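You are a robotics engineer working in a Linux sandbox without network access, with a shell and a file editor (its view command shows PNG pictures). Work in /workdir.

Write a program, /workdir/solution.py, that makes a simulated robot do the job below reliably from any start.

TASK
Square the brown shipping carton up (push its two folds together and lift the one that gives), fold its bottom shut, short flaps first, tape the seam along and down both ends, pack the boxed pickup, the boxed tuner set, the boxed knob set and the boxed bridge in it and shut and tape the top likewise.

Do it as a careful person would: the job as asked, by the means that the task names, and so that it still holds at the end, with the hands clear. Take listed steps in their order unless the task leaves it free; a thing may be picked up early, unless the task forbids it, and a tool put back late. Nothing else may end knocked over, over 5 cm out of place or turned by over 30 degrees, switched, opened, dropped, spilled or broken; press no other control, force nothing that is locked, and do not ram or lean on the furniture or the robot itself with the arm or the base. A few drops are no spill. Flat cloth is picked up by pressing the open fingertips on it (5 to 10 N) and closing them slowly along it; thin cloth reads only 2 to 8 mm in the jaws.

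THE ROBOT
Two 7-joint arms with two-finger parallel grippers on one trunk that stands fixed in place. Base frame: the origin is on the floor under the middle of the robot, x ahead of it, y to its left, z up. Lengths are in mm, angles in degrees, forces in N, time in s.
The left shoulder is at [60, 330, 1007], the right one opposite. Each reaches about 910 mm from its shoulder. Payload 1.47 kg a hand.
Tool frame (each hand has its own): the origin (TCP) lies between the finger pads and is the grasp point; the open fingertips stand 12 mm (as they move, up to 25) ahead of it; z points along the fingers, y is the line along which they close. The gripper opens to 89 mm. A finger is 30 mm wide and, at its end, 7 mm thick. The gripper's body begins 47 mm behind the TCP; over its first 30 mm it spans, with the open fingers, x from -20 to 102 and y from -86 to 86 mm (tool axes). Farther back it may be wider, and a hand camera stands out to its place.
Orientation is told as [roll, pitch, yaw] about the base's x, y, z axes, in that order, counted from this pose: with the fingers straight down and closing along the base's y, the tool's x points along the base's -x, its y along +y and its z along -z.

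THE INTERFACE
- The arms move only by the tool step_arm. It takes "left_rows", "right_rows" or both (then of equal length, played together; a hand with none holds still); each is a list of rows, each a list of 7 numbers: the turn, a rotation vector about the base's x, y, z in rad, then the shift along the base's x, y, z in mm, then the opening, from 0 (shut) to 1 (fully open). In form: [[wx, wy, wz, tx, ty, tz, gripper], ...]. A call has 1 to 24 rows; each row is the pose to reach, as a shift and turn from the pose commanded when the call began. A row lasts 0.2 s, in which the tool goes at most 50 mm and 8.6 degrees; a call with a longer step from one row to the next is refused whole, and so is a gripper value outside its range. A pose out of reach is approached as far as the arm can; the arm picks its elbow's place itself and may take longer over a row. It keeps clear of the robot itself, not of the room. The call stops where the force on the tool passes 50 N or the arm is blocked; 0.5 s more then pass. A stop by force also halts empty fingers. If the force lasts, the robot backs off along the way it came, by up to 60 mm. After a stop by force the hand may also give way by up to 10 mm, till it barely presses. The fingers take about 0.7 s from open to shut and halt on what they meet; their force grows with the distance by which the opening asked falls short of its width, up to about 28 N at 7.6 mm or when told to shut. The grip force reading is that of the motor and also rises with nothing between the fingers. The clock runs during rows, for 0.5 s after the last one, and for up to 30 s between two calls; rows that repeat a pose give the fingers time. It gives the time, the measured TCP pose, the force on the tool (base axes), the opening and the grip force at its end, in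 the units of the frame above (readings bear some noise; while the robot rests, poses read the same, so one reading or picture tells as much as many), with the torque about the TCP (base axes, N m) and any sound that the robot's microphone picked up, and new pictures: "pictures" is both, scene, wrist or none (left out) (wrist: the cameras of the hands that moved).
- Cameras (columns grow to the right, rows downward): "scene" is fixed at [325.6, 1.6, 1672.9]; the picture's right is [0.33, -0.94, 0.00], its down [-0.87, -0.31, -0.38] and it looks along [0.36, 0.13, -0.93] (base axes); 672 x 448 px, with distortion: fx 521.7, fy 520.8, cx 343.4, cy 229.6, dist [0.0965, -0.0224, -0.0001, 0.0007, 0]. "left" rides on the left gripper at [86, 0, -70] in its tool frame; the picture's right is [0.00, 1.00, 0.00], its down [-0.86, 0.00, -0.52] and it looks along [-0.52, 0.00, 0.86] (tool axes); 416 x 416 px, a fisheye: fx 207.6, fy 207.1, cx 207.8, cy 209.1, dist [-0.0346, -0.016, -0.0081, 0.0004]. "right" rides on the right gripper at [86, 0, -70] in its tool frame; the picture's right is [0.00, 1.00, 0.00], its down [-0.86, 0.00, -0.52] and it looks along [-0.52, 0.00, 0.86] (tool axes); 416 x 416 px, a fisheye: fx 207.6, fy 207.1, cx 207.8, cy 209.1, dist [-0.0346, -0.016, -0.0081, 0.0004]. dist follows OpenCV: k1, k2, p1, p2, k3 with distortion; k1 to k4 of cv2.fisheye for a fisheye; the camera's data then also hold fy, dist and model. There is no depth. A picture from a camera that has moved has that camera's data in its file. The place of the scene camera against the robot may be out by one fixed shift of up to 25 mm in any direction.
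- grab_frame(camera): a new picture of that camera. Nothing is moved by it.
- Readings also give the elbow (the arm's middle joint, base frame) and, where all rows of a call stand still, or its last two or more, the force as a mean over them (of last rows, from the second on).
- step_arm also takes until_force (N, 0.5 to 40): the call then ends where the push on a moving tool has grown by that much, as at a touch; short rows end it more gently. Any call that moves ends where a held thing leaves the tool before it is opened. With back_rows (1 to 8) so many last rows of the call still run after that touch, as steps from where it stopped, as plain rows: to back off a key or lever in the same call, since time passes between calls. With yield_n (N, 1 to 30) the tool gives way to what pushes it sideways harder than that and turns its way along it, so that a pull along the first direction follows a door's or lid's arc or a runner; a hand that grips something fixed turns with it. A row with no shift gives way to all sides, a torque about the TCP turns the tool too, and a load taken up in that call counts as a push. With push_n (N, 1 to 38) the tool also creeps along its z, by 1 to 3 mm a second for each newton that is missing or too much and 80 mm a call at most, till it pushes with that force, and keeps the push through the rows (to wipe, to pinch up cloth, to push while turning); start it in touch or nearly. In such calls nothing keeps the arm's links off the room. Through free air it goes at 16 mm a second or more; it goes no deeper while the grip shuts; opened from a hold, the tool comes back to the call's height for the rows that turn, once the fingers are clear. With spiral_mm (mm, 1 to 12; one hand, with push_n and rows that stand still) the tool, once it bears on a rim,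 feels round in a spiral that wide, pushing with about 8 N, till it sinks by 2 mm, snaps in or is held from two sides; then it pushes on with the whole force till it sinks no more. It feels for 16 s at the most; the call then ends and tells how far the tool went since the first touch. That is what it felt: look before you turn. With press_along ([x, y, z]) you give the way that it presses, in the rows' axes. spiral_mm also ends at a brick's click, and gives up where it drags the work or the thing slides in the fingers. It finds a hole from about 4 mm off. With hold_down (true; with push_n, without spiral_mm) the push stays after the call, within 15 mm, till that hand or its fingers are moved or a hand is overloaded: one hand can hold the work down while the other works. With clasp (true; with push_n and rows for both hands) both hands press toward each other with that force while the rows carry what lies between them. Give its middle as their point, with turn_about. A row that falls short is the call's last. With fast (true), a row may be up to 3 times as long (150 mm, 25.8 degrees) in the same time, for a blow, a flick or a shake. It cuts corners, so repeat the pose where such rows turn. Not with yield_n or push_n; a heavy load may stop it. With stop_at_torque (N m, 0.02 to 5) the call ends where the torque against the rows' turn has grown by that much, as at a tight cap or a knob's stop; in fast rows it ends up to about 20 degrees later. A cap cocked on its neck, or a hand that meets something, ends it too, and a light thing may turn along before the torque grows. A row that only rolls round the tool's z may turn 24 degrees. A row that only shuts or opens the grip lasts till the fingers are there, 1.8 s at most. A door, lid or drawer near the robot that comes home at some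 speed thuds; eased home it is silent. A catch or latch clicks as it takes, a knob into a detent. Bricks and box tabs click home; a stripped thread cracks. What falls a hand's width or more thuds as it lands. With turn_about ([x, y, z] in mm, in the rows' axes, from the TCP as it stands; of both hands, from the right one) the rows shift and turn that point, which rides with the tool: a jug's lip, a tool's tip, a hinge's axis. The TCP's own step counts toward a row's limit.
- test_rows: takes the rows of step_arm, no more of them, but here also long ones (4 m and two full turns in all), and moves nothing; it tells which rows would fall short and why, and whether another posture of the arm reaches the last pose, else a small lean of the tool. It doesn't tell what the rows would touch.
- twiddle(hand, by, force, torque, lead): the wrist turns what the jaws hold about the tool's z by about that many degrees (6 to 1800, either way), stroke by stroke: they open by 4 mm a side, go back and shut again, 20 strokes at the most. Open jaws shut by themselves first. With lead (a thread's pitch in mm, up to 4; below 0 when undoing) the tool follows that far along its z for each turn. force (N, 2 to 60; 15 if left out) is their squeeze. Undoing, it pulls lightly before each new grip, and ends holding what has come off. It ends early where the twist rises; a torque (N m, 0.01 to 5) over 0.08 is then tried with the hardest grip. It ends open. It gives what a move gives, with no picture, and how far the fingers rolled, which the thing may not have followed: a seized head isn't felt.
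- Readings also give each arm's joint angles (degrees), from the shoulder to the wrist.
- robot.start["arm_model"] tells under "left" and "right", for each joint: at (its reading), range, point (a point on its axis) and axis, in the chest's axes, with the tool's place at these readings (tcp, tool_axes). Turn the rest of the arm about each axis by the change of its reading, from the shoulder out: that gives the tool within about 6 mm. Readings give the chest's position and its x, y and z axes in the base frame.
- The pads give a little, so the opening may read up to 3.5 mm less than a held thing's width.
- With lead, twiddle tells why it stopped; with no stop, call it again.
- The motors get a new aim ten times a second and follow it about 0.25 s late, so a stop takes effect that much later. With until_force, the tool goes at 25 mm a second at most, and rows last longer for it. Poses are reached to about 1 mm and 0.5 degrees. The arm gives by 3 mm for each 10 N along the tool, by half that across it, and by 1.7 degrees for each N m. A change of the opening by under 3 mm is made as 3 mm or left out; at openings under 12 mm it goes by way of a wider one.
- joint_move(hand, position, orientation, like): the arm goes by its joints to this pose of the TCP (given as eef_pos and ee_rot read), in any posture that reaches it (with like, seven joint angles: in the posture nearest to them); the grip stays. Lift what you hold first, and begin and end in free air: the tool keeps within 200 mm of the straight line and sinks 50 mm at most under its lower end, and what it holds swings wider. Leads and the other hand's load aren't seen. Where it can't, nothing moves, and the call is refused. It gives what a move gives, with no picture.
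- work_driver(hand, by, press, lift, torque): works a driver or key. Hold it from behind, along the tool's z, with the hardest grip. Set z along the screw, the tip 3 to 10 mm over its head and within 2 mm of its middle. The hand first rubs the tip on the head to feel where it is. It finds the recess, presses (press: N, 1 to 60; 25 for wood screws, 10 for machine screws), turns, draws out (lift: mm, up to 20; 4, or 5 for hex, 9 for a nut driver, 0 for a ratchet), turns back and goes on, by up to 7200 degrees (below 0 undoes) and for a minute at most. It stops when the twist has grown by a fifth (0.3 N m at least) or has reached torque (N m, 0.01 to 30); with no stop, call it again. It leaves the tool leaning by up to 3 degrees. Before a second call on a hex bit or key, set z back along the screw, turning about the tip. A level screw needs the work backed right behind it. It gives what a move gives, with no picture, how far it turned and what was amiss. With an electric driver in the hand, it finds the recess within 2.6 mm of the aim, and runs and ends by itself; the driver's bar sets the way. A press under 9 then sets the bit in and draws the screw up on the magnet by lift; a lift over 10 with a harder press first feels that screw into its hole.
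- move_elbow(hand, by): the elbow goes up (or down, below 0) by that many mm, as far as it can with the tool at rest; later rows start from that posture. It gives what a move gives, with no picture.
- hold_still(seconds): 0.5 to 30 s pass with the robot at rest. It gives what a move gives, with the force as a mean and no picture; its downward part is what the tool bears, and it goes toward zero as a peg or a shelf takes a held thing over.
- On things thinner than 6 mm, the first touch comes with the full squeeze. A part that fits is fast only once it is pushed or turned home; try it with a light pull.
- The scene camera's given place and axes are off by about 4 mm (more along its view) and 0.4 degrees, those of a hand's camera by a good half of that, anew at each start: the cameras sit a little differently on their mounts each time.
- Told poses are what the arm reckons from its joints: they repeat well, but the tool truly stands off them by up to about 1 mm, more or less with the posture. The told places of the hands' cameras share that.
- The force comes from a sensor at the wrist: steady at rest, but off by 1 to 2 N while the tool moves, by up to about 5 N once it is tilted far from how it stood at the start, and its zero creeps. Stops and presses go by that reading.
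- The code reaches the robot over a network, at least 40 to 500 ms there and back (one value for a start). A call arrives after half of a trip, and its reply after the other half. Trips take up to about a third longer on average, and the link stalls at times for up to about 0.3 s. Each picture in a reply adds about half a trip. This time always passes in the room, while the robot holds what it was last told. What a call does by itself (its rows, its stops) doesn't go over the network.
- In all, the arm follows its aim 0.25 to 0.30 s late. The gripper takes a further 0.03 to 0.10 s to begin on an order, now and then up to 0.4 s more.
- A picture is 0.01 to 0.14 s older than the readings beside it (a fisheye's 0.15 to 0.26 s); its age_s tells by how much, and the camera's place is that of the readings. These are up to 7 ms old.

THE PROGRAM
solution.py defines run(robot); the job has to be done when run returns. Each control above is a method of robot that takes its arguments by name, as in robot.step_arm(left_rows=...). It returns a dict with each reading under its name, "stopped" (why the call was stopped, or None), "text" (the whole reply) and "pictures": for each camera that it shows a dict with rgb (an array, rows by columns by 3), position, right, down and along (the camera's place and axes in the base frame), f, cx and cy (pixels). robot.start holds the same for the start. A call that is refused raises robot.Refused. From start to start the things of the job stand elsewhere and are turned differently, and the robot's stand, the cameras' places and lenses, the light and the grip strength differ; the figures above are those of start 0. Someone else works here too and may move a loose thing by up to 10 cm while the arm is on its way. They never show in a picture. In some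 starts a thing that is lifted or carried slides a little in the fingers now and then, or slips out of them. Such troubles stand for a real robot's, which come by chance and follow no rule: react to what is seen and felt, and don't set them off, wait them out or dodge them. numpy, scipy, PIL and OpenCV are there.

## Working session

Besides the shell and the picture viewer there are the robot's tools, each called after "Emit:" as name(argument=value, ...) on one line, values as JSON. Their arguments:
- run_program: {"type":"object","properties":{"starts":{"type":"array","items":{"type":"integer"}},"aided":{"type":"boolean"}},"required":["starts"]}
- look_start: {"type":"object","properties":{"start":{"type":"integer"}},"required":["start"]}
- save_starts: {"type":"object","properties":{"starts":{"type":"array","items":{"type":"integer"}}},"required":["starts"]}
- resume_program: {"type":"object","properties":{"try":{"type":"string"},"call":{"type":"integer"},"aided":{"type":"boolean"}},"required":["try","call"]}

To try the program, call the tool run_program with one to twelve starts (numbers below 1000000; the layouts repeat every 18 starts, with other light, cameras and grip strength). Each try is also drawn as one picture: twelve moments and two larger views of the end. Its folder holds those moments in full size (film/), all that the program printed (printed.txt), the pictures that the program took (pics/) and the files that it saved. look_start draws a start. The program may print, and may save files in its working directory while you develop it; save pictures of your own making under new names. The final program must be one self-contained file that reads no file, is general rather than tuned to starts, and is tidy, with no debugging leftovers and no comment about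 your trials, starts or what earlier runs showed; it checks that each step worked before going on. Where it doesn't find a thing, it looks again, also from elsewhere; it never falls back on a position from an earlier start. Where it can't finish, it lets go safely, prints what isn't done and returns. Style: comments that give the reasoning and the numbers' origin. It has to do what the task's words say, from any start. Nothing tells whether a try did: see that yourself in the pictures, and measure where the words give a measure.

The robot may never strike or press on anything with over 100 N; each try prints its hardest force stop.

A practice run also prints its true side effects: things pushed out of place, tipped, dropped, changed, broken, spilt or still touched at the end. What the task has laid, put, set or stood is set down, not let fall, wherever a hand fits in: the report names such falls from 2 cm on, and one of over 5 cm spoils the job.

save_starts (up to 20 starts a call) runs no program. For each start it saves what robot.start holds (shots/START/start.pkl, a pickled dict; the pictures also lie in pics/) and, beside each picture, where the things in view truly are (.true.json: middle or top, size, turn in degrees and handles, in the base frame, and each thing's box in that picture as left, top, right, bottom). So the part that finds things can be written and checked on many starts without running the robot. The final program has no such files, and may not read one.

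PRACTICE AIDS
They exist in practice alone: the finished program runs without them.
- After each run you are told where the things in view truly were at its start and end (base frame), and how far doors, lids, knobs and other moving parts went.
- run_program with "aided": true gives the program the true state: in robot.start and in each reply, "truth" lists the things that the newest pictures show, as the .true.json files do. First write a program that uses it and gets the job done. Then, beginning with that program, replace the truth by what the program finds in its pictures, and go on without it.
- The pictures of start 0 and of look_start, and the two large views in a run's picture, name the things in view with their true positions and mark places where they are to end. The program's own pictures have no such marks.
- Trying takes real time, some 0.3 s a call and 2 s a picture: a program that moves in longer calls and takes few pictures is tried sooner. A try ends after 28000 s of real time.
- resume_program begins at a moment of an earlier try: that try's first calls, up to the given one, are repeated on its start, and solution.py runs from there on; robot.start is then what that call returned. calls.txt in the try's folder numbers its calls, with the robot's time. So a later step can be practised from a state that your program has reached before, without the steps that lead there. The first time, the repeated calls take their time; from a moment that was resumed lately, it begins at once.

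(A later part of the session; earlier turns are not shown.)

```bash
cd /workdir && ls && wc -l src/*.py && cat mk.sh mka.sh && cat src/p0_head.py
```

```text
__pycache__
cam.py
dry.py
dry2.sh
ev.py
ik.py
kin.py
last.sh
lay.py
mk.sh
mka.sh
montage.py
pics
plan.py
py
reach.py
runs
shots
solution.py
src
src_old
start0
tab.py
tmp
views.py
    17 src/e1.py
    18 src/e2.py
    15 src/e3.py
    20 src/e4.py
    24 src/e5.py
    15 src/e6.py
    10 src/e7.py
    19 src/e8.py
    29 src/f1.py
    26 src/f2.py
    21 src/f3.py
    39 src/f4.py
    39 src/f5.py
    20 src/f6.py
    14 src/f7.py
    16 src/g1.py
    21 src/g2.py
    21 src/g3.py
    10 src/g4.py
    22 src/g5.py
    17 src/g6.py
    15 src/g7.py
    34 src/g8.py
    20 src/h1.py
    31 src/i1.py
    19 src/i2.py
   391 src/p0_head.py
    99 src/p1_truth.py
   194 src/p1a_fit.py
   256 src/p1b_find.py
   191 src/p2_plan.py
   532 src/p3_steps.py
   191 src/p4_run.py
   136 src/xlib.py
  2542 total
#!/bin/bash
cd /workdir; cat "$@" > solution.py; python3 -m py_compile solution.py && echo built
#!/bin/bash
cd /workdir; ./mk.sh src/p0_head.py src/p1_truth.py src/p2_plan.py src/p3_steps.py src/p4_run.py "$@"
"""Set up a shipping carton, tape its bottom, pack four boxes and tape its top.

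Lengths are in mm, angles in degrees and forces in N, all in the base frame.
A carton's own axes are e (along the seam, away from the robot) and u (across
it, to the left). Sizes of the carton, the gun, the boxes and the hand were
measured on the things themselves; where they stand is always taken from
pictures.
"""
import itertools
import math
import re
from collections import namedtuple

import cv2
import numpy as np
from scipy import ndimage
from scipy.spatial.transform import Rotation

X, Y, Z = np.eye(3)
HANDS = {'left': 1, 'right': -1}        # the side of the robot that each is on
OTHER = {'left': 'right', 'right': 'left'}
TABLE = 740.0

# The carton. Flaps hinge on the middle of the 3.5 mm board.
BOARD = 3.5
HALF_LONG, HALF_WIDE, HALF_HIGH = 108.75, 78.25, 50.5   # outside of the walls
LONG_HINGE, LONG_RISE, LONG_FLAP = 76.5, 51.0, 75.0
SHORT_HINGE, SHORT_RISE, SHORT_FLAP = 107.0, 47.0, 77.0
LID = LONG_RISE + BOARD / 2             # middle of the walls to a shut end
ON_FLAPS = TABLE + LONG_RISE + LONG_FLAP    # height of that middle, bottom up
UPRIGHT = TABLE + LID                       # and standing on the taped bottom
FLOOR = TABLE + 7.5                         # two layers of flaps
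FLAT_DEEP, FLAT_WIDE = 126.0, 180.0         # half sizes when it lies flat

# The boxes in the order of packing: size, and the end of the carton they go to.
# Two stacks of equal height (64 mm) leave the most room under the short flaps.
BOXES = {'pickup': ((90, 52, 36), -1), 'tuner set': ((100, 50, 34), 1),
         'knob set': ((75, 45, 30), 1), 'bridge': ((88, 48, 28), -1)}

# The gun, in the axes of the hand that holds it (x to its tip, y to the
# roller's side, z across it), from the grip just behind the roll.
GUN_HALF = 29.0
ROLLER, ROLLER_RADIUS = np.array([183.5, 33.5, 0.0]), 12.0
ROLL, ROLL_RADIUS = np.array([79.5, -26.5, 0.0]), 55.0
HUB = ROLL - 25.5 * Z                   # the middle of the roll's face that the camera sees
HANDLE_END, HANDLE_HALF = -112.0, 12.0


class Trouble(Exception):
    """A step didn't work; the message says what was seen or felt."""


class Dropped(Trouble):
    """A held thing left the fingers."""


# ------------------------------------------------------------------ geometry

def sin(degrees):
    return math.sin(math.radians(degrees))


def cos(degrees):
    return math.cos(math.radians(degrees))


def wrap(degrees, period=360):
    return (degrees + period / 2) % period - period / 2


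def bearing(v):
    return math.degrees(math.atan2(v[1], v[0]))


def norm(v):
    return float(np.linalg.norm(v))


def unit(v):
    return np.asarray(v, float) / norm(v)


def turn(axis, degrees):
    return Rotation.from_rotvec(unit(axis) * math.radians(degrees)).as_matrix()


def rotation_vector(R):
    return Rotation.from_matrix(R).as_rotvec()


def axes(z, x):
    """The orientation with this z axis and its x as near to `x` as can be."""
    z = unit(z)
    x = unit(x - z * (x @ z))
    return np.column_stack([x, np.cross(z, x), z])


class Place:
    """Where a thing stands on the table: its middle and its turn about z."""

    def __init__(self, x, y, z, yaw):
        self.c, self.yaw = np.array([x, y, z], float), float(yaw)
        self.e = np.array([cos(yaw), sin(yaw), 0.0])
        self.u = np.cross(Z, self.e)
        self.R = np.column_stack([self.e, self.u, Z])

    def __repr__(self):
        return '(%.0f, %.0f) turned %.0f' % (*self.c[:2], self.yaw)

    def at(self, e=0.0, u=0.0, z=0.0):
        return self.c + self.R @ (e, u, z)

    def raised(self, z):
        return Place(*self.c[:2], z, self.yaw)

    def towards(self, other, share):
        return Place(*(self.c + share * (other.c - self.c)), self.yaw + share * (other.yaw - self.yaw))

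    def off(self, other):
        """About how far its corners lie from those at the other place."""
        return norm((self.c - other.c)[:2]) + abs(wrap(self.yaw - other.yaw, 180))

    def corners(self, *half):
        return self.c + np.array(list(itertools.product(*((-h, h) for h in half)))) @ self.R.T

    def gap(self, points, *half):
        """Least distance of the points from a block here (below 0: inside)."""
        over = np.abs((points - self.c) @ self.R)[:, :len(half)] - half
        outside = np.linalg.norm(np.maximum(over, 0), axis=1)
        return float((outside + np.minimum(over.max(axis=1), 0)).min())


class Box(Place):
    """One of the boxes as it rests: its size along e, u and z, and whether its printed top is up."""

    def __init__(self, name, size, printed, place):
        super().__init__(*place.c, place.yaw)
        self.name, self.size, self.printed = name, np.array(size, float), printed

    def at_place(self, place):
        return Box(self.name, self.size, self.printed, place)


# ------------------------------------------------------------------ the hand

Pose = namedtuple('Pose', 'p R grip', defaults=[None])     # grip None: as it is
JAWS = 89.0
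PAD = 15.0      # half the width of a finger


def tip_length(grip):
    """The fingertips swing forward as the jaws close."""
    return float(np.interp(grip, [0, 0.35, 0.7, 1], [25, 24.5, 21.5, 12]))


def leaning(camera_side, lean=0.0, up=Z):
    """Fingers against `up`, the wrist leaning over to the camera's side."""
    side = unit(camera_side)
    return axes(-cos(lean) * up - sin(lean) * side, side)


def tips(point, R, grip, edge=0.0):
    """The fingers' ends at `point`; `edge` picks a place across their width."""
    return Pose(point - R @ (edge, 0, tip_length(grip)), R, grip)


def touching(point, normal, R, grip):
    """The foremost edge of the fingers on the plane through `point`."""
    ahead = PAD * abs(normal @ R[:, 0]) + (JAWS / 2 * grip + 7) * abs(normal @ R[:, 1])
    return tips(point + ahead * normal, R, grip)


def shifted(pose, by, grip=None):
    return Pose(pose.p + by, pose.R, pose.grip if grip is None else grip)


def moved_with(pose, old, new):
    """A pose planned for a thing at `old`, for the same thing at `new`."""
    R = turn(Z, wrap(new.yaw - old.yaw, 180))
    return Pose(new.c + R @ (pose.p - old.c), R @ pose.R, pose.grip)


def hand_outline(pose):
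    """Points on the outside of the hand and the wrist."""
    w = pose.grip * JAWS
    rings = [(15, w / 2 + 7, tip_length(pose.grip)), (15, w / 2 + 13, -15), (8, 52 + 0.42 * w, -50),
             (30, 54, -50), (34, 54, -105), (37, 54, -160), (42, 42, -205), (48, 48, -250)]
    points = [(i * x, j * y, z) for x, y, z in rings for i in (-1, 0, 1) for j in (-1, 0, 1)]
    camera = itertools.product((75, 110), (-13, 13), (-63, -97))
    plug = itertools.product((-58,), (-15, 15), (-80, -118))
    return pose.p + np.array([*points, *camera, *plug]) @ pose.R.T


def from_shoulder(hand, point):
    return point - (60, 330 * HANDS[hand], 1007)


def stretch(hand, pose):
    """Distance from the shoulder to the wrist; the straight arm makes 649.

    The wrist lies 247 behind the TCP and 76 to the side, which the arm turns
    to the shoulder (both from the arm's model).
    """
    z = pose.R[:, 2]
    v = from_shoulder(hand, pose.p - 247 * z)
    return math.hypot(v @ z, norm(np.cross(v, z)) - 76)


def within_reach(hand, pose):
    """The pose, drawn towards the shoulder as far as the reach needs."""
    home = -unit(from_shoulder(hand, pose.p) * (1, 1, 0))
    while stretch(hand, pose) > 632:
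        pose = shifted(pose, 5 * home)
    return pose


def posture(hand, pose):
    """The joint angles that give a pose with the elbow straight up.

    From the arm's model: upper arm and forearm are 297.7 and 351.2 long and
    cranked by 10.2 and 12.7 degrees. The side to which the wrist's offset points
    depends on the forearm's direction, so a few rounds are needed.
    """
    side, x, z = HANDS[hand], pose.R[:, 0], pose.R[:, 2]
    flange = from_shoulder(hand, pose.p - 247 * z)
    forearm = unit(flange) - 0.7 * Z
    for _ in range(4):
        offset = unit(forearm - z * (forearm @ z))
        wrist = flange - 76 * offset
        reach, out = min(max(norm(wrist), 60), 648), unit(wrist * (1, 1, 0))
        at_shoulder, at_wrist = (math.degrees(math.acos((a * a + reach ** 2 - b * b) / (2 * a * reach)))
                                 for a, b in ((297.7, 351.2), (351.2, 297.7)))
        shoulder = bearing((wrist[2], wrist @ out)) - at_shoulder - 10.2
        elbow = at_shoulder + at_wrist + 22.9
        forearm = sin(shoulder + elbow) * out + cos(shoulder + elbow) * Z
    across = np.array([-out[1], out[0], 0])
    under = cos(shoulder + elbow) * out - sin(shoulder + elbow) * Z
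    return [-side * bearing(out), shoulder, 0, elbow, -side * bearing((z @ under, z @ across)),
            math.degrees(math.acos(np.clip(forearm @ z, -1, 1))), side * bearing((x @ offset, pose.R[:, 1] @ offset))]


def strain(hand, pose):
    """Degrees by which a pose comes near the joints' limits or the wrist's singularity."""
    _, shoulder, _, elbow, roll, bend, spin = posture(hand, pose)
    return sum(max(0, over) for over in (-50 - shoulder, elbow - 168, abs(roll) - 155, 16 - bend, abs(spin) - 160,
                                         (stretch(hand, pose) - 610) / 2))


def twist(hand, pose):
    """The camera's side seen from the shoulder: the last joint's angle (limit 175)."""
    return wrap(bearing(pose.R[:, 0]) - bearing(from_shoulder(hand, pose.p)))


class Arms:
    """Turns lists of poses into rows, and keeps track of what was commanded."""

    def __init__(self, robot):
        self.robot, self.now = robot, robot.start
        self.heard = ''
        self.holding = dict.fromkeys(HANDS)
        self.sent = {h: self.pose(h) for h in HANDS}
        self.aim = dict(self.sent)      # differs from `sent` only after a stop

    def pose(self, hand):
        turned = Rotation.from_euler('xyz', self.now[hand + '_ee_rot'], degrees=True).as_matrix()
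        return Pose(np.array(self.now[hand + '_eef_pos'], float), turned @ np.diag([-1.0, 1.0, -1.0]),
                    min(1.0, self.width(hand) / JAWS))

    def force(self, hand):
        return np.array(self.now[hand + '_ft_force'], float)

    def width(self, hand):
        return self.now[hand + '_grip_width']

    def _call(self, control, **args):
        try:
            self.now = control(**args)
        except self.robot.Refused as refusal:
            raise Trouble('refused: %s' % refusal) from refusal

    def _rows(self, ways, mm, degrees):
        """Even steps along the ways; both hands reach each of their poses together."""
        last = {h: self.sent[h] for h in ways}
        rows = []
        for i in range(max(map(len, ways.values()))):
            goal = {h: way[min(i, len(way) - 1)] for h, way in ways.items()}
            goal = {h: Pose(g.p, g.R, last[h].grip if g.grip is None else g.grip) for h, g in goal.items()}
            spin = {h: rotation_vector(goal[h].R @ last[h].R.T) for h in ways}
            count = max(1, *(math.ceil(max(norm(goal[h].p - last[h].p) / mm,
                                           math.degrees(norm(spin[h])) / degrees)) for h in ways))
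            for share in np.arange(1, count + 1) / count:
                rows.append({h: Pose(last[h].p + share * (goal[h].p - last[h].p),
                                     Rotation.from_rotvec(share * spin[h]).as_matrix() @ last[h].R,
                                     goal[h].grip) for h in ways})
            last = goal
        return rows

    def _send(self, rows, until):
        args = {h + '_rows': [[*map(float, rotation_vector(row[h].R @ self.sent[h].R.T)),
                               *map(float, row[h].p - self.sent[h].p), float(row[h].grip)]
                              for row in rows] for h in rows[0]}
        if until:
            args['until_force'] = until
        before = {h: self.pose(h) for h in HANDS}
        self._call(self.robot.step_arm, **args)
        self.heard += ' '.join(re.findall(r'heard:.*', self.now['text']))
        stopped = self.now['stopped']
        row = re.search(r'row (\d+)', stopped or '')
        done = min(int(row.group(1)), len(rows)) if row else len(rows)
        for h, pose in rows[done - 1].items():
            self.sent[h] = self.aim[h] = pose
        if stopped:
            # A stop sets the command of both hands to where they then were.
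            for h in HANDS:
                there = self.pose(h) if h in rows[0] else before[h]
                self.sent[h] = Pose(there.p, there.R, self.sent[h].grip)
                if h in rows[0]:
                    self.aim[h] = self.sent[h]
        return stopped, done

    def move(self, mm=40, degrees=8, until=None, **ways):
        """Move the named hands through their poses, `mm` and `degrees` a row.

        With `until`, a push of that many N ends the move; tells if it did.
        """
        ways = {h: [way] if isinstance(way, Pose) else way for h, way in ways.items()}
        self.heard = ''
        rows = self._rows(ways, mm, degrees)
        while rows:
            stopped, done = self._send(rows[:24], until)
            if stopped:
                self._restore([h for h in HANDS if h not in ways])
                if until and 'as was asked' in stopped:
                    return True
                if 'left the tool' not in stopped:
                    raise Trouble(stopped)
                # That stop also comes when an empty hand just ends a push.
                for h in ways:
                    if self.holding[h] and h + ' hand' in stopped:
                        thing, self.holding[h] = self.holding[h], None
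                        raise Dropped('the %s left the %s hand' % (thing, h))
                rows = self._rows({h: [row[h] for row in rows[done - 1:]] for h in ways}, max(mm, 10), degrees)
            else:
                self._check_reached(ways)
                rows = rows[done:]
        return False

    def _restore(self, hands):
        """Give a hand that was bearing on something its push back after a stop."""
        for h in hands:
            if norm(self.aim[h].p - self.sent[h].p) > 1.5:
                self._send(self._rows({h: [self.aim[h]]}, 10, 4), None)

    def _check_reached(self, hands):
        for h in hands:
            pose = self.pose(h)
            # The arm gives by 0.6 mm for each N at the most.
            if norm(pose.p - self.sent[h].p) > 5 + 0.9 * norm(self.force(h)):
                self.sent[h] = self.aim[h] = Pose(pose.p, pose.R, self.sent[h].grip)
                raise Trouble('the %s hand fell short of its pose' % h)

    def both(self, way, **options):
        """Move both hands alike; `way` gives the poses for side 1 (left) or -1."""
        return self.move(**{h: way(side) for h, side in HANDS.items()}, **options)

    def grip(self, hand, grip):
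        self.move(**{hand: shifted(self.aim[hand], 0, grip)})

    def swing(self, hand, goal):
        """The way to `goal` within reach, turning the wrist round the side that its joint allows."""
        start, way = self.aim[hand], []
        turned = twist(hand, goal) - twist(hand, start)
        count = math.ceil(max(abs(turned) / 31, norm(goal.p - start.p) / 155))
        for share in np.arange(1, count) / max(count, 1):
            p = start.p + share * (goal.p - start.p)
            heading = twist(hand, start) + share * turned + bearing(from_shoulder(hand, p))
            z = start.R[:, 2] + share * (goal.R[:, 2] - start.R[:, 2])
            way.append(within_reach(hand, Pose(p, axes(z, turn(Z, heading) @ X), goal.grip)))
        return way + [goal]

    def elbow_up(self, hand):
        """Undo the drift of the posture, which rows alone let grow, at the pose held."""
        pose = self.aim[hand]
        if np.abs(np.subtract(self.now[hand + '_joint angles'], posture(hand, pose))).max() > 25:
            self.joint_move(hand, pose)

    def joint_move(self, hand, pose):
        angles = Rotation.from_matrix(pose.R @ np.diag([-1.0, 1.0, -1.0])).as_euler('xyz', degrees=True)
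        self._call(self.robot.joint_move, hand=hand, position=pose.p.tolist(), orientation=angles.tolist(),
                   like=[float(a) for a in posture(hand, pose)])
        self.sent[hand] = self.aim[hand] = self.pose(hand)._replace(grip=self.sent[hand].grip)
```

```bash
cd /workdir && cat src/p1a_fit.py
```

```text
# ------------------------------------------------------------------ pictures

class View:
    """A picture from a hand's fisheye camera.

    `hidden` holds groups of points; what lies behind any group reads NaN.
    """

    def __init__(self, picture, hidden=(), shift=0.0, cast=0.0):
        self.at = np.array(picture['position'], float) + shift
        self.R = np.column_stack([picture[axis] for axis in ('right', 'down', 'along')])
        self.focal = np.array([picture['f'], picture['fy']])
        self.middle = np.array([picture['cx'], picture['cy']])
        self.dist = [*picture['dist'][::-1], 1.0]
        # Brightness, warmth and greenness. As logarithms, light and shade change only the first.
        red, green, blue = np.log(np.asarray(picture['rgb'], np.float32) + 10).transpose(2, 0, 1)
        self.colours = np.dstack([(red + green + blue) / 3, red - blue, green - (red + blue) / 2]) - np.float32(cast)
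        self.layers = {}
        free = cv2.circle(np.zeros(red.shape, np.uint8), tuple(map(int, self.middle)), len(red) // 2, 1, -1)
        for points in hidden:
            cv2.fillConvexPoly(free, cv2.convexHull(self.pixels(points).astype(np.int32)), 0)
        self.hidden = cv2.erode(free, np.ones((5, 5), np.uint8)) == 0

    def pixels(self, points):
        local = (points - self.at) @ self.R
        off_axis = np.hypot(local[..., 0], local[..., 1]) + 1e-9
        angle = np.minimum(np.arctan2(off_axis, local[..., 2]), 1.45)     # the lens's formula turns back beyond
        return local[..., :2] * (angle * np.polyval(self.dist, angle ** 2) / off_axis)[..., None] * self.focal + self.middle

    def read(self, pixels, blur=0.7):
        if blur not in self.layers:
            self.layers[blur] = cv2.GaussianBlur(self.colours, (0, 0), blur)
            self.layers[blur][self.hidden] = np.nan
        table = np.ascontiguousarray(pixels, np.float32).reshape(len(pixels), -1, 2)
        colours = cv2.remap(self.layers[blur], table, None, cv2.INTER_LINEAR, borderValue=(np.nan,) * 3)
        return colours.reshape(*pixels.shape[:-1], 3)

    def colour(self, points):
        return self.read(self.pixels(points))

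    def contrast(self, strokes, step):
        """How clear an edge lies under each stroke (three points in a line), from 0 to 1.

        The picture is blurred to about `step` mm. Differences are averaged along a
        stroke with their sign, so that an edge counts and clutter cancels.
        """
        size = step * self.focal[0] / norm(strokes.reshape(-1, 3).mean(axis=0) - self.at)
        blur = 3.0 if size > 5 else 1.5 if size > 2.2 else 0.7
        pixels = self.pixels(strokes)
        along = pixels[..., 2:, :] - pixels[..., :1, :]
        across = along[..., ::-1] * (1, -1) * (blur + 0.6) / (np.linalg.norm(along, axis=-1, keepdims=True) + 1e-6)
        change = (self.read(pixels + across, blur) - self.read(pixels - across, blur)).mean(axis=-2)
        strength = np.linalg.norm(change * (1, 1.5, 2.5), axis=-1)
        return strength / (strength + 0.3)

    def sees(self, strokes, panels=()):
        """Which strokes are in the picture and not behind a panel (a corner and two sides)."""
        shape, strokes = strokes.shape[:-2], strokes.reshape(-1, 3, 3)
        points = strokes[:, 1]
        seen = np.isfinite(self.colour(strokes)).all(axis=(1, 2))
        for corner, a, b in panels:
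            start, way = (np.linalg.solve(np.column_stack([a, b, unit(np.cross(a, b))]), v.T)
                          for v in ((points - corner), (self.at - points)))
            share = -start[2] / (way[2] + 1e-9)
            hit = start[:2] + share * way[:2]
            seen &= ~((np.abs(start[2]) > 2.5) & (share > 0) & (share < 1) & (np.abs(hit - 0.5) < 0.49).all(axis=0))
        return seen.reshape(shape)


def hand_parts(pose):
    """Points on the parts of a hand that its own camera sees."""
    w = pose.grip * JAWS / 2
    blocks = [((-30, -56, -100), (30, 56, -48))]
    for side in (1, -1):
        blocks += [((-15, side * w, -20), (15, side * (w + 11), tip_length(pose.grip))),
                   ((-10, side * w, -60), (10, side * (38 + w), -22))]
    return [pose.p + np.array(list(itertools.product(*np.linspace(*block, 5).T))) @ pose.R.T for block in blocks]


def line(a, b, length=18):
    """Strokes along a straight edge."""
    count = max(1, round(norm(np.subtract(b, a)) / length))
    return np.linspace(a, b, 6 * count + 1)[1::2].reshape(count, 3, 3)


def circle(middle, radius, count=16):
    """Strokes round a circle in the x-y plane."""
    angles = np.linspace(0, 2 * math.pi, 3 * count, endpoint=False)
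    return (middle + radius * np.column_stack([np.cos(angles), np.sin(angles), 0 * angles])).reshape(count, 3, 3)


def borders(panels, length=18):
    return np.vstack([line(*ends, length) for corner, a, b in panels
                      for ends in ((corner, corner + a), (corner, corner + b),
                                   (corner + a, corner + a + b), (corner + b, corner + a + b))])


def faces(size):
    """The panels of a block round the origin."""
    sides = np.diag(np.array(size, float))
    return [(-sides.sum(axis=0) / 2 + far * sides[k], sides[k - 1], sides[k - 2]) for k in range(3) for far in (0, 1)]


def placed(panels, origin, R):
    return [(origin + R @ corner, R @ a, R @ b) for corner, a, b in panels]


def carried(strokes, frame, changes):
    """Strokes given in a frame (origin, axes), for each of several shifts and turns in its own axes."""
    turns = frame[1] @ Rotation.from_rotvec(np.radians(changes[:, 3:6])).as_matrix()
    moved = (strokes.reshape(-1, 3) @ turns.transpose(0, 2, 1)).reshape(-1, *strokes.shape)
    return moved + (frame[0] + changes[:, :3] @ frame[1].T)[:, None, None]


def fit(views, strokes, frame, reach, panels=(), step=4.0):
    """The frame near `frame` in which the model's strokes lie best on edges, and how well (0 to 1).

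    `reach` bounds the three shifts and the three turns. All of it is searched in
    steps of `step` mm; then the steps are halved round the best few, down to 0.3 mm.
    """
    origin, R = frame[:2]
    seen = [(view, strokes[view.sees(origin + strokes @ R.T, placed(panels, origin, R))]) for view in views]
    seen = [(view, own) for view, own in seen if len(own)]
    count = sum(len(own) for _, own in seen)
    if count < 6:
        return Pose(origin, R), 0.0
    arm = np.sqrt((strokes ** 2).sum(axis=2).mean())
    steps = step * np.repeat([1, math.degrees(1 / arm)], 3) * (np.array(reach) > 0)
    changes = np.array(list(itertools.product(*(s * np.arange(-round(r / s), round(r / s) + 1) if r else [0]
                                                for r, s in zip(reach, steps)))), float)
    neighbours = np.array(list(itertools.product(*((-1, 0, 1) if r else (0,) for r in reach))))
    while True:
        # A stroke that moves out of sight counts as much as one on no edge at all.
        scores = np.concatenate([sum(np.nan_to_num(view.contrast(carried(own, frame, part), step), nan=0.15).sum(axis=1)
                                     for view, own in seen) / count
                                 for part in np.array_split(changes, len(changes) // 1000 + 1)])
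        best = changes[np.argsort(-scores)[:16 if step > 2 else 4]]
        if step < 0.45:
            turned = Rotation.from_rotvec(np.radians(best[0, 3:])).as_matrix()
            return Pose(origin + R @ best[0, :3], R @ turned), float(scores.max())
        step, steps = step / 2, steps / 2
        changes = np.unique((best[:, None] + neighbours * steps).reshape(-1, 6).round(6), axis=0)


def fit_place(views, strokes, place, far, turned, panels=(), step=4.0):
    """As `fit`, for a thing that stands on the table."""
    pose, score = fit(views, strokes, (place.c, place.R), (far, far, 0, 0, 0, turned), panels, step)
    return Place(*pose.p, place.yaw + wrap(bearing(pose.R[:, 0]) - place.yaw)), score


def ramp(values, low, high):
    return np.clip((values - low) / (high - low), 0, 1)


class Plan:
    """What views show of an area (its corners) on the level z, as if seen from straight above."""
    CELL = 3.0

    def __init__(self, views, area, z):
        self.points = self.grid(*area) + z * Z
        colours = np.array([view.colour(self.points) for view in views])
        # Where views overlap, the one that sees the plane most finely counts most.
        weights = np.array([((view.at[2] - z) / np.linalg.norm(self.points - view.at, axis=2) ** 3) ** 2
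                            for view in views])[..., None] * np.isfinite(colours)
        self.colours = np.nansum(colours * weights, axis=0) / np.where(weights.any(axis=0), weights.sum(axis=0), np.nan)
        self.bright, self.warm, self.green = np.moveaxis(self.colours, -1, 0)

    def grid(self, low, high):
        xs, ys = (np.arange(a, b + 1, self.CELL) for a, b in zip(low, high))
        return np.stack(np.broadcast_arrays(xs[:, None], ys, 0), axis=2)

    def match(self, terms, radius, yaws, count=1):
        """The best few (place, score) for a shape.

        `terms(e, u)` lists (layer, region, weight): the layer's mean over that region
        of the shape counts so much. What no view shows counts as 0.
        """
        scores, half = [], self.CELL * math.ceil(radius / self.CELL)
        for yaw in yaws:
            e, u, _ = np.moveaxis(self.grid((-half, -half), (half, half)) @ turn(Z, yaw), -1, 0)
            scores.append(sum(cv2.filter2D(np.float32(np.nan_to_num(layer)), -1, np.float32(weight * region / region.sum()),
                                           borderType=cv2.BORDER_CONSTANT) for layer, region, weight in terms(e, u)))
        best, turned = np.max(scores, axis=0), np.argmax(scores, axis=0)
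        peaks = sorted(zip(*np.nonzero(best == ndimage.maximum_filter(best, 7))), key=lambda cell: -best[cell])
        return [(Place(*self.points[cell], yaws[turned[cell]]), float(best[cell])) for cell in peaks[:count]]

    def match_block(self, layer, long, wide, yaws, count=1):
        """As `match`, for a rectangle at whose outline a layer steps from 1 down to 0."""
        def terms(e, u):
            out = np.maximum(np.abs(e) - long / 2, np.abs(u) - wide / 2)
            return [(layer - 0.5, np.abs(out + 8 * s) < 8, s) for s in (1, -1)]
        return self.match(terms, math.hypot(long, wide) / 2 + 24, yaws, count)
```

```bash
cd /workdir && cat src/p1b_find.py
```

```text
# ------------------------------------------------------------------ finding things

REACHED = (180, -560), (1000, 480)      # corners of the area that the arms reach, with a margin
MAT_DEEP, MAT_WIDE = 225.0, 325.0       # half sizes
FLAPS = {'far': X, 'near': -X, 'left': Y, 'right': -Y}      # the way out through each flap's wall
# How far the upper flaps stand bent in: at first, with the short ones creased, with all creased, and taped.
OPEN, HALF_FOLDED, FOLDED, SHUT = (dict(zip(FLAPS, (short, short, long, long)))
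                                   for short, long in ((0, 0), (60, 0), (88, 48), (90, 90)))
TAPE_HALF = 24.0


def around(place, radius):
    return place.c[:2] - radius, place.c[:2] + radius


def best_of(fits, least):
    """The thing of the best (thing, score), or None if that score is under `least`."""
    thing, score = max(fits, key=lambda found: found[1], default=(None, 0))
    return thing if score > least else None


def mat_colour(view):
    """The grey mat shows a camera's colour cast: it is the coolest of the large areas before the robot."""
    colours = Plan([view], ((380, -250), (780, 200)), TABLE).colours.reshape(-1, 3)
    colours = colours[np.isfinite(colours[:, 0])]
    return np.median(colours[np.abs(colours[:, 1] - np.percentile(colours[:, 1], 20)) < 0.1], axis=0)


def find_mat(views):
    plan = Plan(views, REACHED, TABLE)
    return best_of(plan.match_block(ramp(-plan.warm, -0.28, -0.12), 2 * MAT_DEEP, 2 * MAT_WIDE, [0]), 0.15)


def find_leaflet(views, mat):
    """The middle of the line where the white leaflet stands behind the mat."""
    plan = Plan(views, ((mat.c[0] + 100, mat.c[1] - 400), (mat.c[0] + 550, mat.c[1] + 450)), TABLE)
    white = ramp(plan.bright - plan.warm, 0.15, 0.4)
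    return best_of(plan.match(lambda e, u: [(white, (np.abs(u) < 200) & (np.abs(e - 12 * s) < 12), s) for s in (1, -1)],
                              205, range(-20, 21, 2)), 0.4)


def flat_strokes():
    """The upper layer of the flat carton, its short panel towards +u: outline and slots.

    The long panel lies level, 12 mm up; the short one slopes down from it to 7.
    """
    def at(e, u):
        return e, u, float(np.interp(u, [30, FLAT_WIDE], [12, 7]))

    edges = [(at(-50, u), at(50, u)) for u in (-FLAT_WIDE, FLAT_WIDE)]
    for s in (1, -1):
        for reach, near, far in ((FLAT_DEEP, -176, 27), (FLAT_DEEP - 2, 32, 176)):
            corners = [at(s * 51, near), at(s * reach, near), at(s * reach, far), at(s * 51, far)]
            edges += zip(corners, corners[1:])
    return np.vstack([line(*edge) for edge in edges])


def find_flat(views, area, last=None):
    """The flat carton, with u towards its short upper panel."""
    plan = Plan(views, area, TABLE + 10)
    blocks = plan.match_block(ramp(plan.warm, 0.12, 0.28), 2 * FLAT_DEEP, 2 * FLAT_WIDE, range(-90, 90, 4), 2)
    guesses = [Place(*rough.c[:2], TABLE, wrap(rough.yaw + half)) for rough, _ in blocks for half in (0, 180)]
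    return best_of((fit_place(views, flat_strokes(), guess, 12, 4) for guess in guesses + [last] if guess), 0.38)


def flap_panel(name, angle, up=1):
    """A flap of the standing carton, bent in by `angle`; `up` is -1 for those underneath."""
    out = FLAPS[name]
    hinge, rise, long, half = ((SHORT_HINGE, SHORT_RISE, SHORT_FLAP, 72) if out[0]
                               else (LONG_HINGE, LONG_RISE, LONG_FLAP, 102))
    along = half * np.cross(Z, out)
    return hinge * out + up * rise * Z - along, 2 * along, long * (up * cos(angle) * Z - sin(angle) * out)


def carton_panels(carton, angles):
    """Walls and flaps of the standing carton, with the upper flaps at these angles."""
    walls = faces(2 * np.array([HALF_LONG, HALF_WIDE, HALF_HIGH + 1]))[:4]
    under = [flap_panel(name, 0, -1) for name in FLAPS if carton.c[2] > UPRIGHT + 1]
    return walls + under + [flap_panel(name, angle) for name, angle in angles.items()]


def find_carton(views, last, states):
    """(place, state) of the standing carton, its flaps being about as in one of these states.

    Shifted along a wall, half of the edges still match. So it is not only sought
    near its last place but also, more coarsely, as far as someone may have moved it.
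    """
    fits = []
    for state in states:
        panels = carton_panels(last, state)
        rough, _ = fit_place(views, borders(panels, 45), last, 110, 16, panels, step=9)
        for guess in (last, rough) if rough.off(last) > 10 else (last,):
            place, score = fit_place(views, borders(panels), guess, 16, 6, panels)
            fits.append(((place, state), score))
    return best_of(fits, 0.28)


def flap_angle(views, carton, angles, name):
    """How far a flap is bent in: where every view shows its free edges, and board within them."""
    others = placed(carton_panels(carton, {k: a for k, a in angles.items() if k != name}), carton.c, carton.R)
    tried = np.arange(-16, 100, 2)
    panels = placed([flap_panel(name, angle) for angle in tried], carton.c, carton.R)
    edges = np.array([np.vstack([line(c + up, c + up + along, 12), line(c + 0.3 * up, c + up, 10),
                                 line(c + along + 0.3 * up, c + along + up, 10)]) for c, along, up in panels])
    face = np.array([np.vstack([line(c + k * up, c + k * up + along, 12) for k in (0.6, 0.85)]) for c, along, up in panels])
    scores = 1.0
    for view in views:
        bright, warm, _ = np.moveaxis(view.colour(face[:, :, 1]), -1, 0)
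        scores *= np.where(view.sees(edges, others), view.contrast(edges, 1.5), 0.3).mean(axis=1)
        scores *= np.where(view.sees(face, others), ramp(warm, 0.1, 0.25) * ramp(bright, -1.5, -1.2), 1).mean(axis=1)
    # Edges behind the carton can line up by chance, so a surprise has to be clearly better.
    return int(tried[np.argmax(np.nan_to_num(scores) ** (1 / len(views)) + 0.06 * (np.abs(tried - angles[name]) < 15))])


def tape_shows(views, start, end, across):
    """Whether both edges of a strip of tape run all the way from `start` to `end`, within 10 mm."""
    edges = np.array([[line(start + (off + s * TAPE_HALF) * across, end + (off + s * TAPE_HALF) * across, 16)
                       for s in (1, -1)] for off in range(-10, 11)])
    # Glare or a finger may spoil one view or one edge, but hardly all at the same place.
    contrasts = np.nan_to_num([view.contrast(edges, 1.5) for view in views])
    return contrasts[:, contrasts.mean(axis=(0, 2, 3)).argmax()].max(axis=(0, 1)).min() > 0.25


def gun_strokes():
    """The lying gun (u is the roll's side): rim of the roll, ring round its red hub, roller and handle."""
    return np.vstack([roll_strokes(16) + HUB * (1, -1, -1), circle(ROLLER * (1, -1, 0) + 27 * Z, ROLLER_RADIUS, 6),
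                      *(line((HANDLE_END + 6, u, 8), (18, u, 8), 10) for u in (-HANDLE_HALF, HANDLE_HALF))])


def roll_strokes(count):
    return np.vstack([circle(np.zeros(3), radius, count) for radius in (36, 38, ROLL_RADIUS - 0.5)])


def find_gun(views, area, last=None):
    plan = Plan(views, area, TABLE + 48)
    red = ramp(-plan.green, 0.08, 0.2)

    def terms(e, u):
        hub = np.hypot(e - ROLL[0], u + ROLL[1])
        handle = np.maximum(np.abs(e + 47) - 65, np.abs(u) - HANDLE_HALF)
        return [(red, (hub < 35) | (handle < 0), 1), (red, (np.abs(hub - 46) < 7) | (np.abs(handle - 12) < 6), -1)]

    guesses = [rough.raised(TABLE + GUN_HALF) for rough, _ in plan.match(terms, 150, range(-180, 180, 5))]
    return best_of((fit_place(views, gun_strokes(), guess, 9, 6, step=3) for guess in guesses + [last] if guess), 0.58)


def box_strokes(size, printed):
    """A box's edges and, on its printed top, the white stripe and the round logo."""
    long, wide, high = size
    strokes = [borders(faces(size)[:4], 12)]
    if printed:
        strokes += [line((-long / 2, wide / 4, high / 2), (long / 2, wide / 4, high / 2), 12),
                    circle((0.32 * wide - long / 2, -wide / 8, high / 2), wide / 4, 10)]
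    return np.vstack(strokes)


def ink(colours, name):
    """1 where colours (against the mat's) are those of this box, -1 where they are another's."""
    bright, warm, green = np.moveaxis(colours, -1, 0)
    inks = {'pickup': ramp(-warm, 0.2, 0.4), 'tuner set': ramp(-green, 0.08, 0.2),
            'knob set': ramp(green - 0.3 * np.abs(warm), 0.06, 0.16)}
    black = ramp(-bright, 0, 0.3) * ramp(-warm, -0.3, -0.1)        # shadows are dark too, but warm
    own, others = inks.pop(name, black), np.max([*inks.values()], axis=0)
    return own * (1 - others) - others


def fit_box(views, rough, far, turned):
    """(box, score) near a rough guess. Edges count most, since glare can wash the colour out."""
    place, score = fit_place(views, box_strokes(rough.size, rough.printed), rough, far, turned, faces(rough.size), 2.5)
    long, wide, high = rough.size
    top = np.array([place.at(e * long, u * wide, high / 2) for e in np.linspace(-0.15, 0.4, 8) for u in (-0.3, -0.15, 0, 0.15)])
    dyed = np.nan_to_num([ink(view.colour(top), rough.name) for view in views]).mean(axis=1)
    return rough.at_place(place), score + 0.1 * dyed[np.abs(dyed).argmax()]


def find_box(views, area, name, last=None, tumbled=False):
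    """A box that lies with its printed top up or, if it may have tumbled, on any long face."""
    long, wide, high = BOXES[name][0]

    def terms(e, u):
        top = (np.abs(e) < long / 2) & (np.abs(u) < wide / 2)
        logo = np.hypot(e - 0.32 * wide + long / 2, u + wide / 8) < wide / 4
        return [(light, top & (u > wide / 4), 0.3), (light, logo, 0.3),
                (ink(plan.colours, name) - 0.6 * light, top & (u < wide / 4) & ~logo, 1)]

    plan = Plan(views, area, TABLE + high)
    light = np.tanh((plan.bright - ndimage.gaussian_filter(np.nan_to_num(plan.bright), 5)) / 0.25)
    guesses = [Box(name, (long, wide, high), True, place.raised(TABLE + high / 2))
               for place, _ in plan.match(terms, 57, range(-180, 180, 12), 5)]
    for size in ((long, wide, high), (long, high, wide)) if tumbled else ():
        plan = Plan(views, area, TABLE + size[2])
        guesses += [Box(name, size, False, place.raised(TABLE + size[2] / 2))
                    for place, _ in plan.match_block(ink(plan.colours, name), *size[:2], range(0, 180, 12), 3)]
    return best_of((fit_box(views, guess, 10, 12) for guess in guesses + [last] if guess), 0.55)


def hand_strokes():
    """The open fingers' outline and the double rim of the gripper's body, in the tool frame."""
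    edges = []
    for s in (1, -1):
        edges += [line((-12.9, s * 44.4, -20), (-12.9, s * 44.4, 6), 7), line((-10, s * 44.4, 10.1), (10, s * 44.4, 10.1), 7),
                  line((14, s * 46, 12.3), (14, s * 50, 12.3)), line((14, s * 53.2, 7), (14, s * 54.5, -12), 7)]
        edges += [line((33, 0, z), (33, s * 30, z - 0.7), 15) for z in (-50.1, -51.5)]
    return np.vstack(edges)


class Eyes:
    """The two hand cameras. They come much closer to the work than the scene camera does."""

    def __init__(self, robot, arms):
        self.robot, self.arms = robot, arms
        self.mount = dict.fromkeys(HANDS, np.zeros(3))      # a camera's true place against its told one, in the tool frame
        self.cast = dict.fromkeys(HANDS, 0.0)

    def picture(self, hand):
        reply = self.robot.grab_frame(camera=hand)
        self.arms.now = {**self.arms.now, **reply}
        return reply['pictures'][hand]

    def view(self, hand, hide=(), picture=None):
        picture = picture or self.picture(hand)
        own = self.arms.pose(hand)
        hidden = [*hand_parts(own), hand_outline(self.arms.pose(OTHER[hand])), *hide]
        return View(picture, hidden, own.R @ self.mount[hand], self.cast[hand])

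    def views(self, hide=()):
        return [self.view(hand, hide) for hand in HANDS]

    def calibrate(self, hand):
        """Each camera sits a few mm off its told place; where its own open fingers appear shows by how much."""
        picture = self.picture(hand)
        pose = self.arms.pose(hand)
        seen, score = fit([View(picture)], hand_strokes(), pose, (9, 9, 9, 0, 0, 0), step=1.5)
        if score < 0.5:
            raise Trouble('the %s camera does not show its fingers' % hand)
        self.mount[hand], self.cast[hand] = (pose.p - seen.p) @ pose.R, 0.0
        self.cast[hand] = mat_colour(self.view(hand, picture=picture))

    def gun_seat(self, last):
        """The gun's pose in the right tool frame, from its roll just under the camera, or None.

        It slides along its handle and swings about the pads far more easily than it shifts
        across them, and the picture hardly tells a swing from that shift; so the shift is sought last.
        """
        picture = self.picture('right')
        hand = self.arms.pose('right')
        views = [View(picture, hand_parts(hand), hand.R @ self.mount['right'])]
        seat = (hand.p + hand.R @ last.p, hand.R @ last.R)
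        rough = best_of((fit(views, roll_strokes(24) + HUB, (seat[0] + slid * seat[1][:, 0], seat[1]), (9, 2, 0, 0, 14, 0), step=2)
                         for slid in (0, -15, 15, 30, 45, 60)), 0.42)
        if not rough:
            return None
        hub, _ = fit(views, roll_strokes(24), (rough.p + rough.R @ HUB, rough.R), (1, 1, 1, 0, 1, 0), step=1)
        return Pose((hub.p - hub.R @ HUB - hand.p) @ hand.R, hand.R.T @ hub.R)
```

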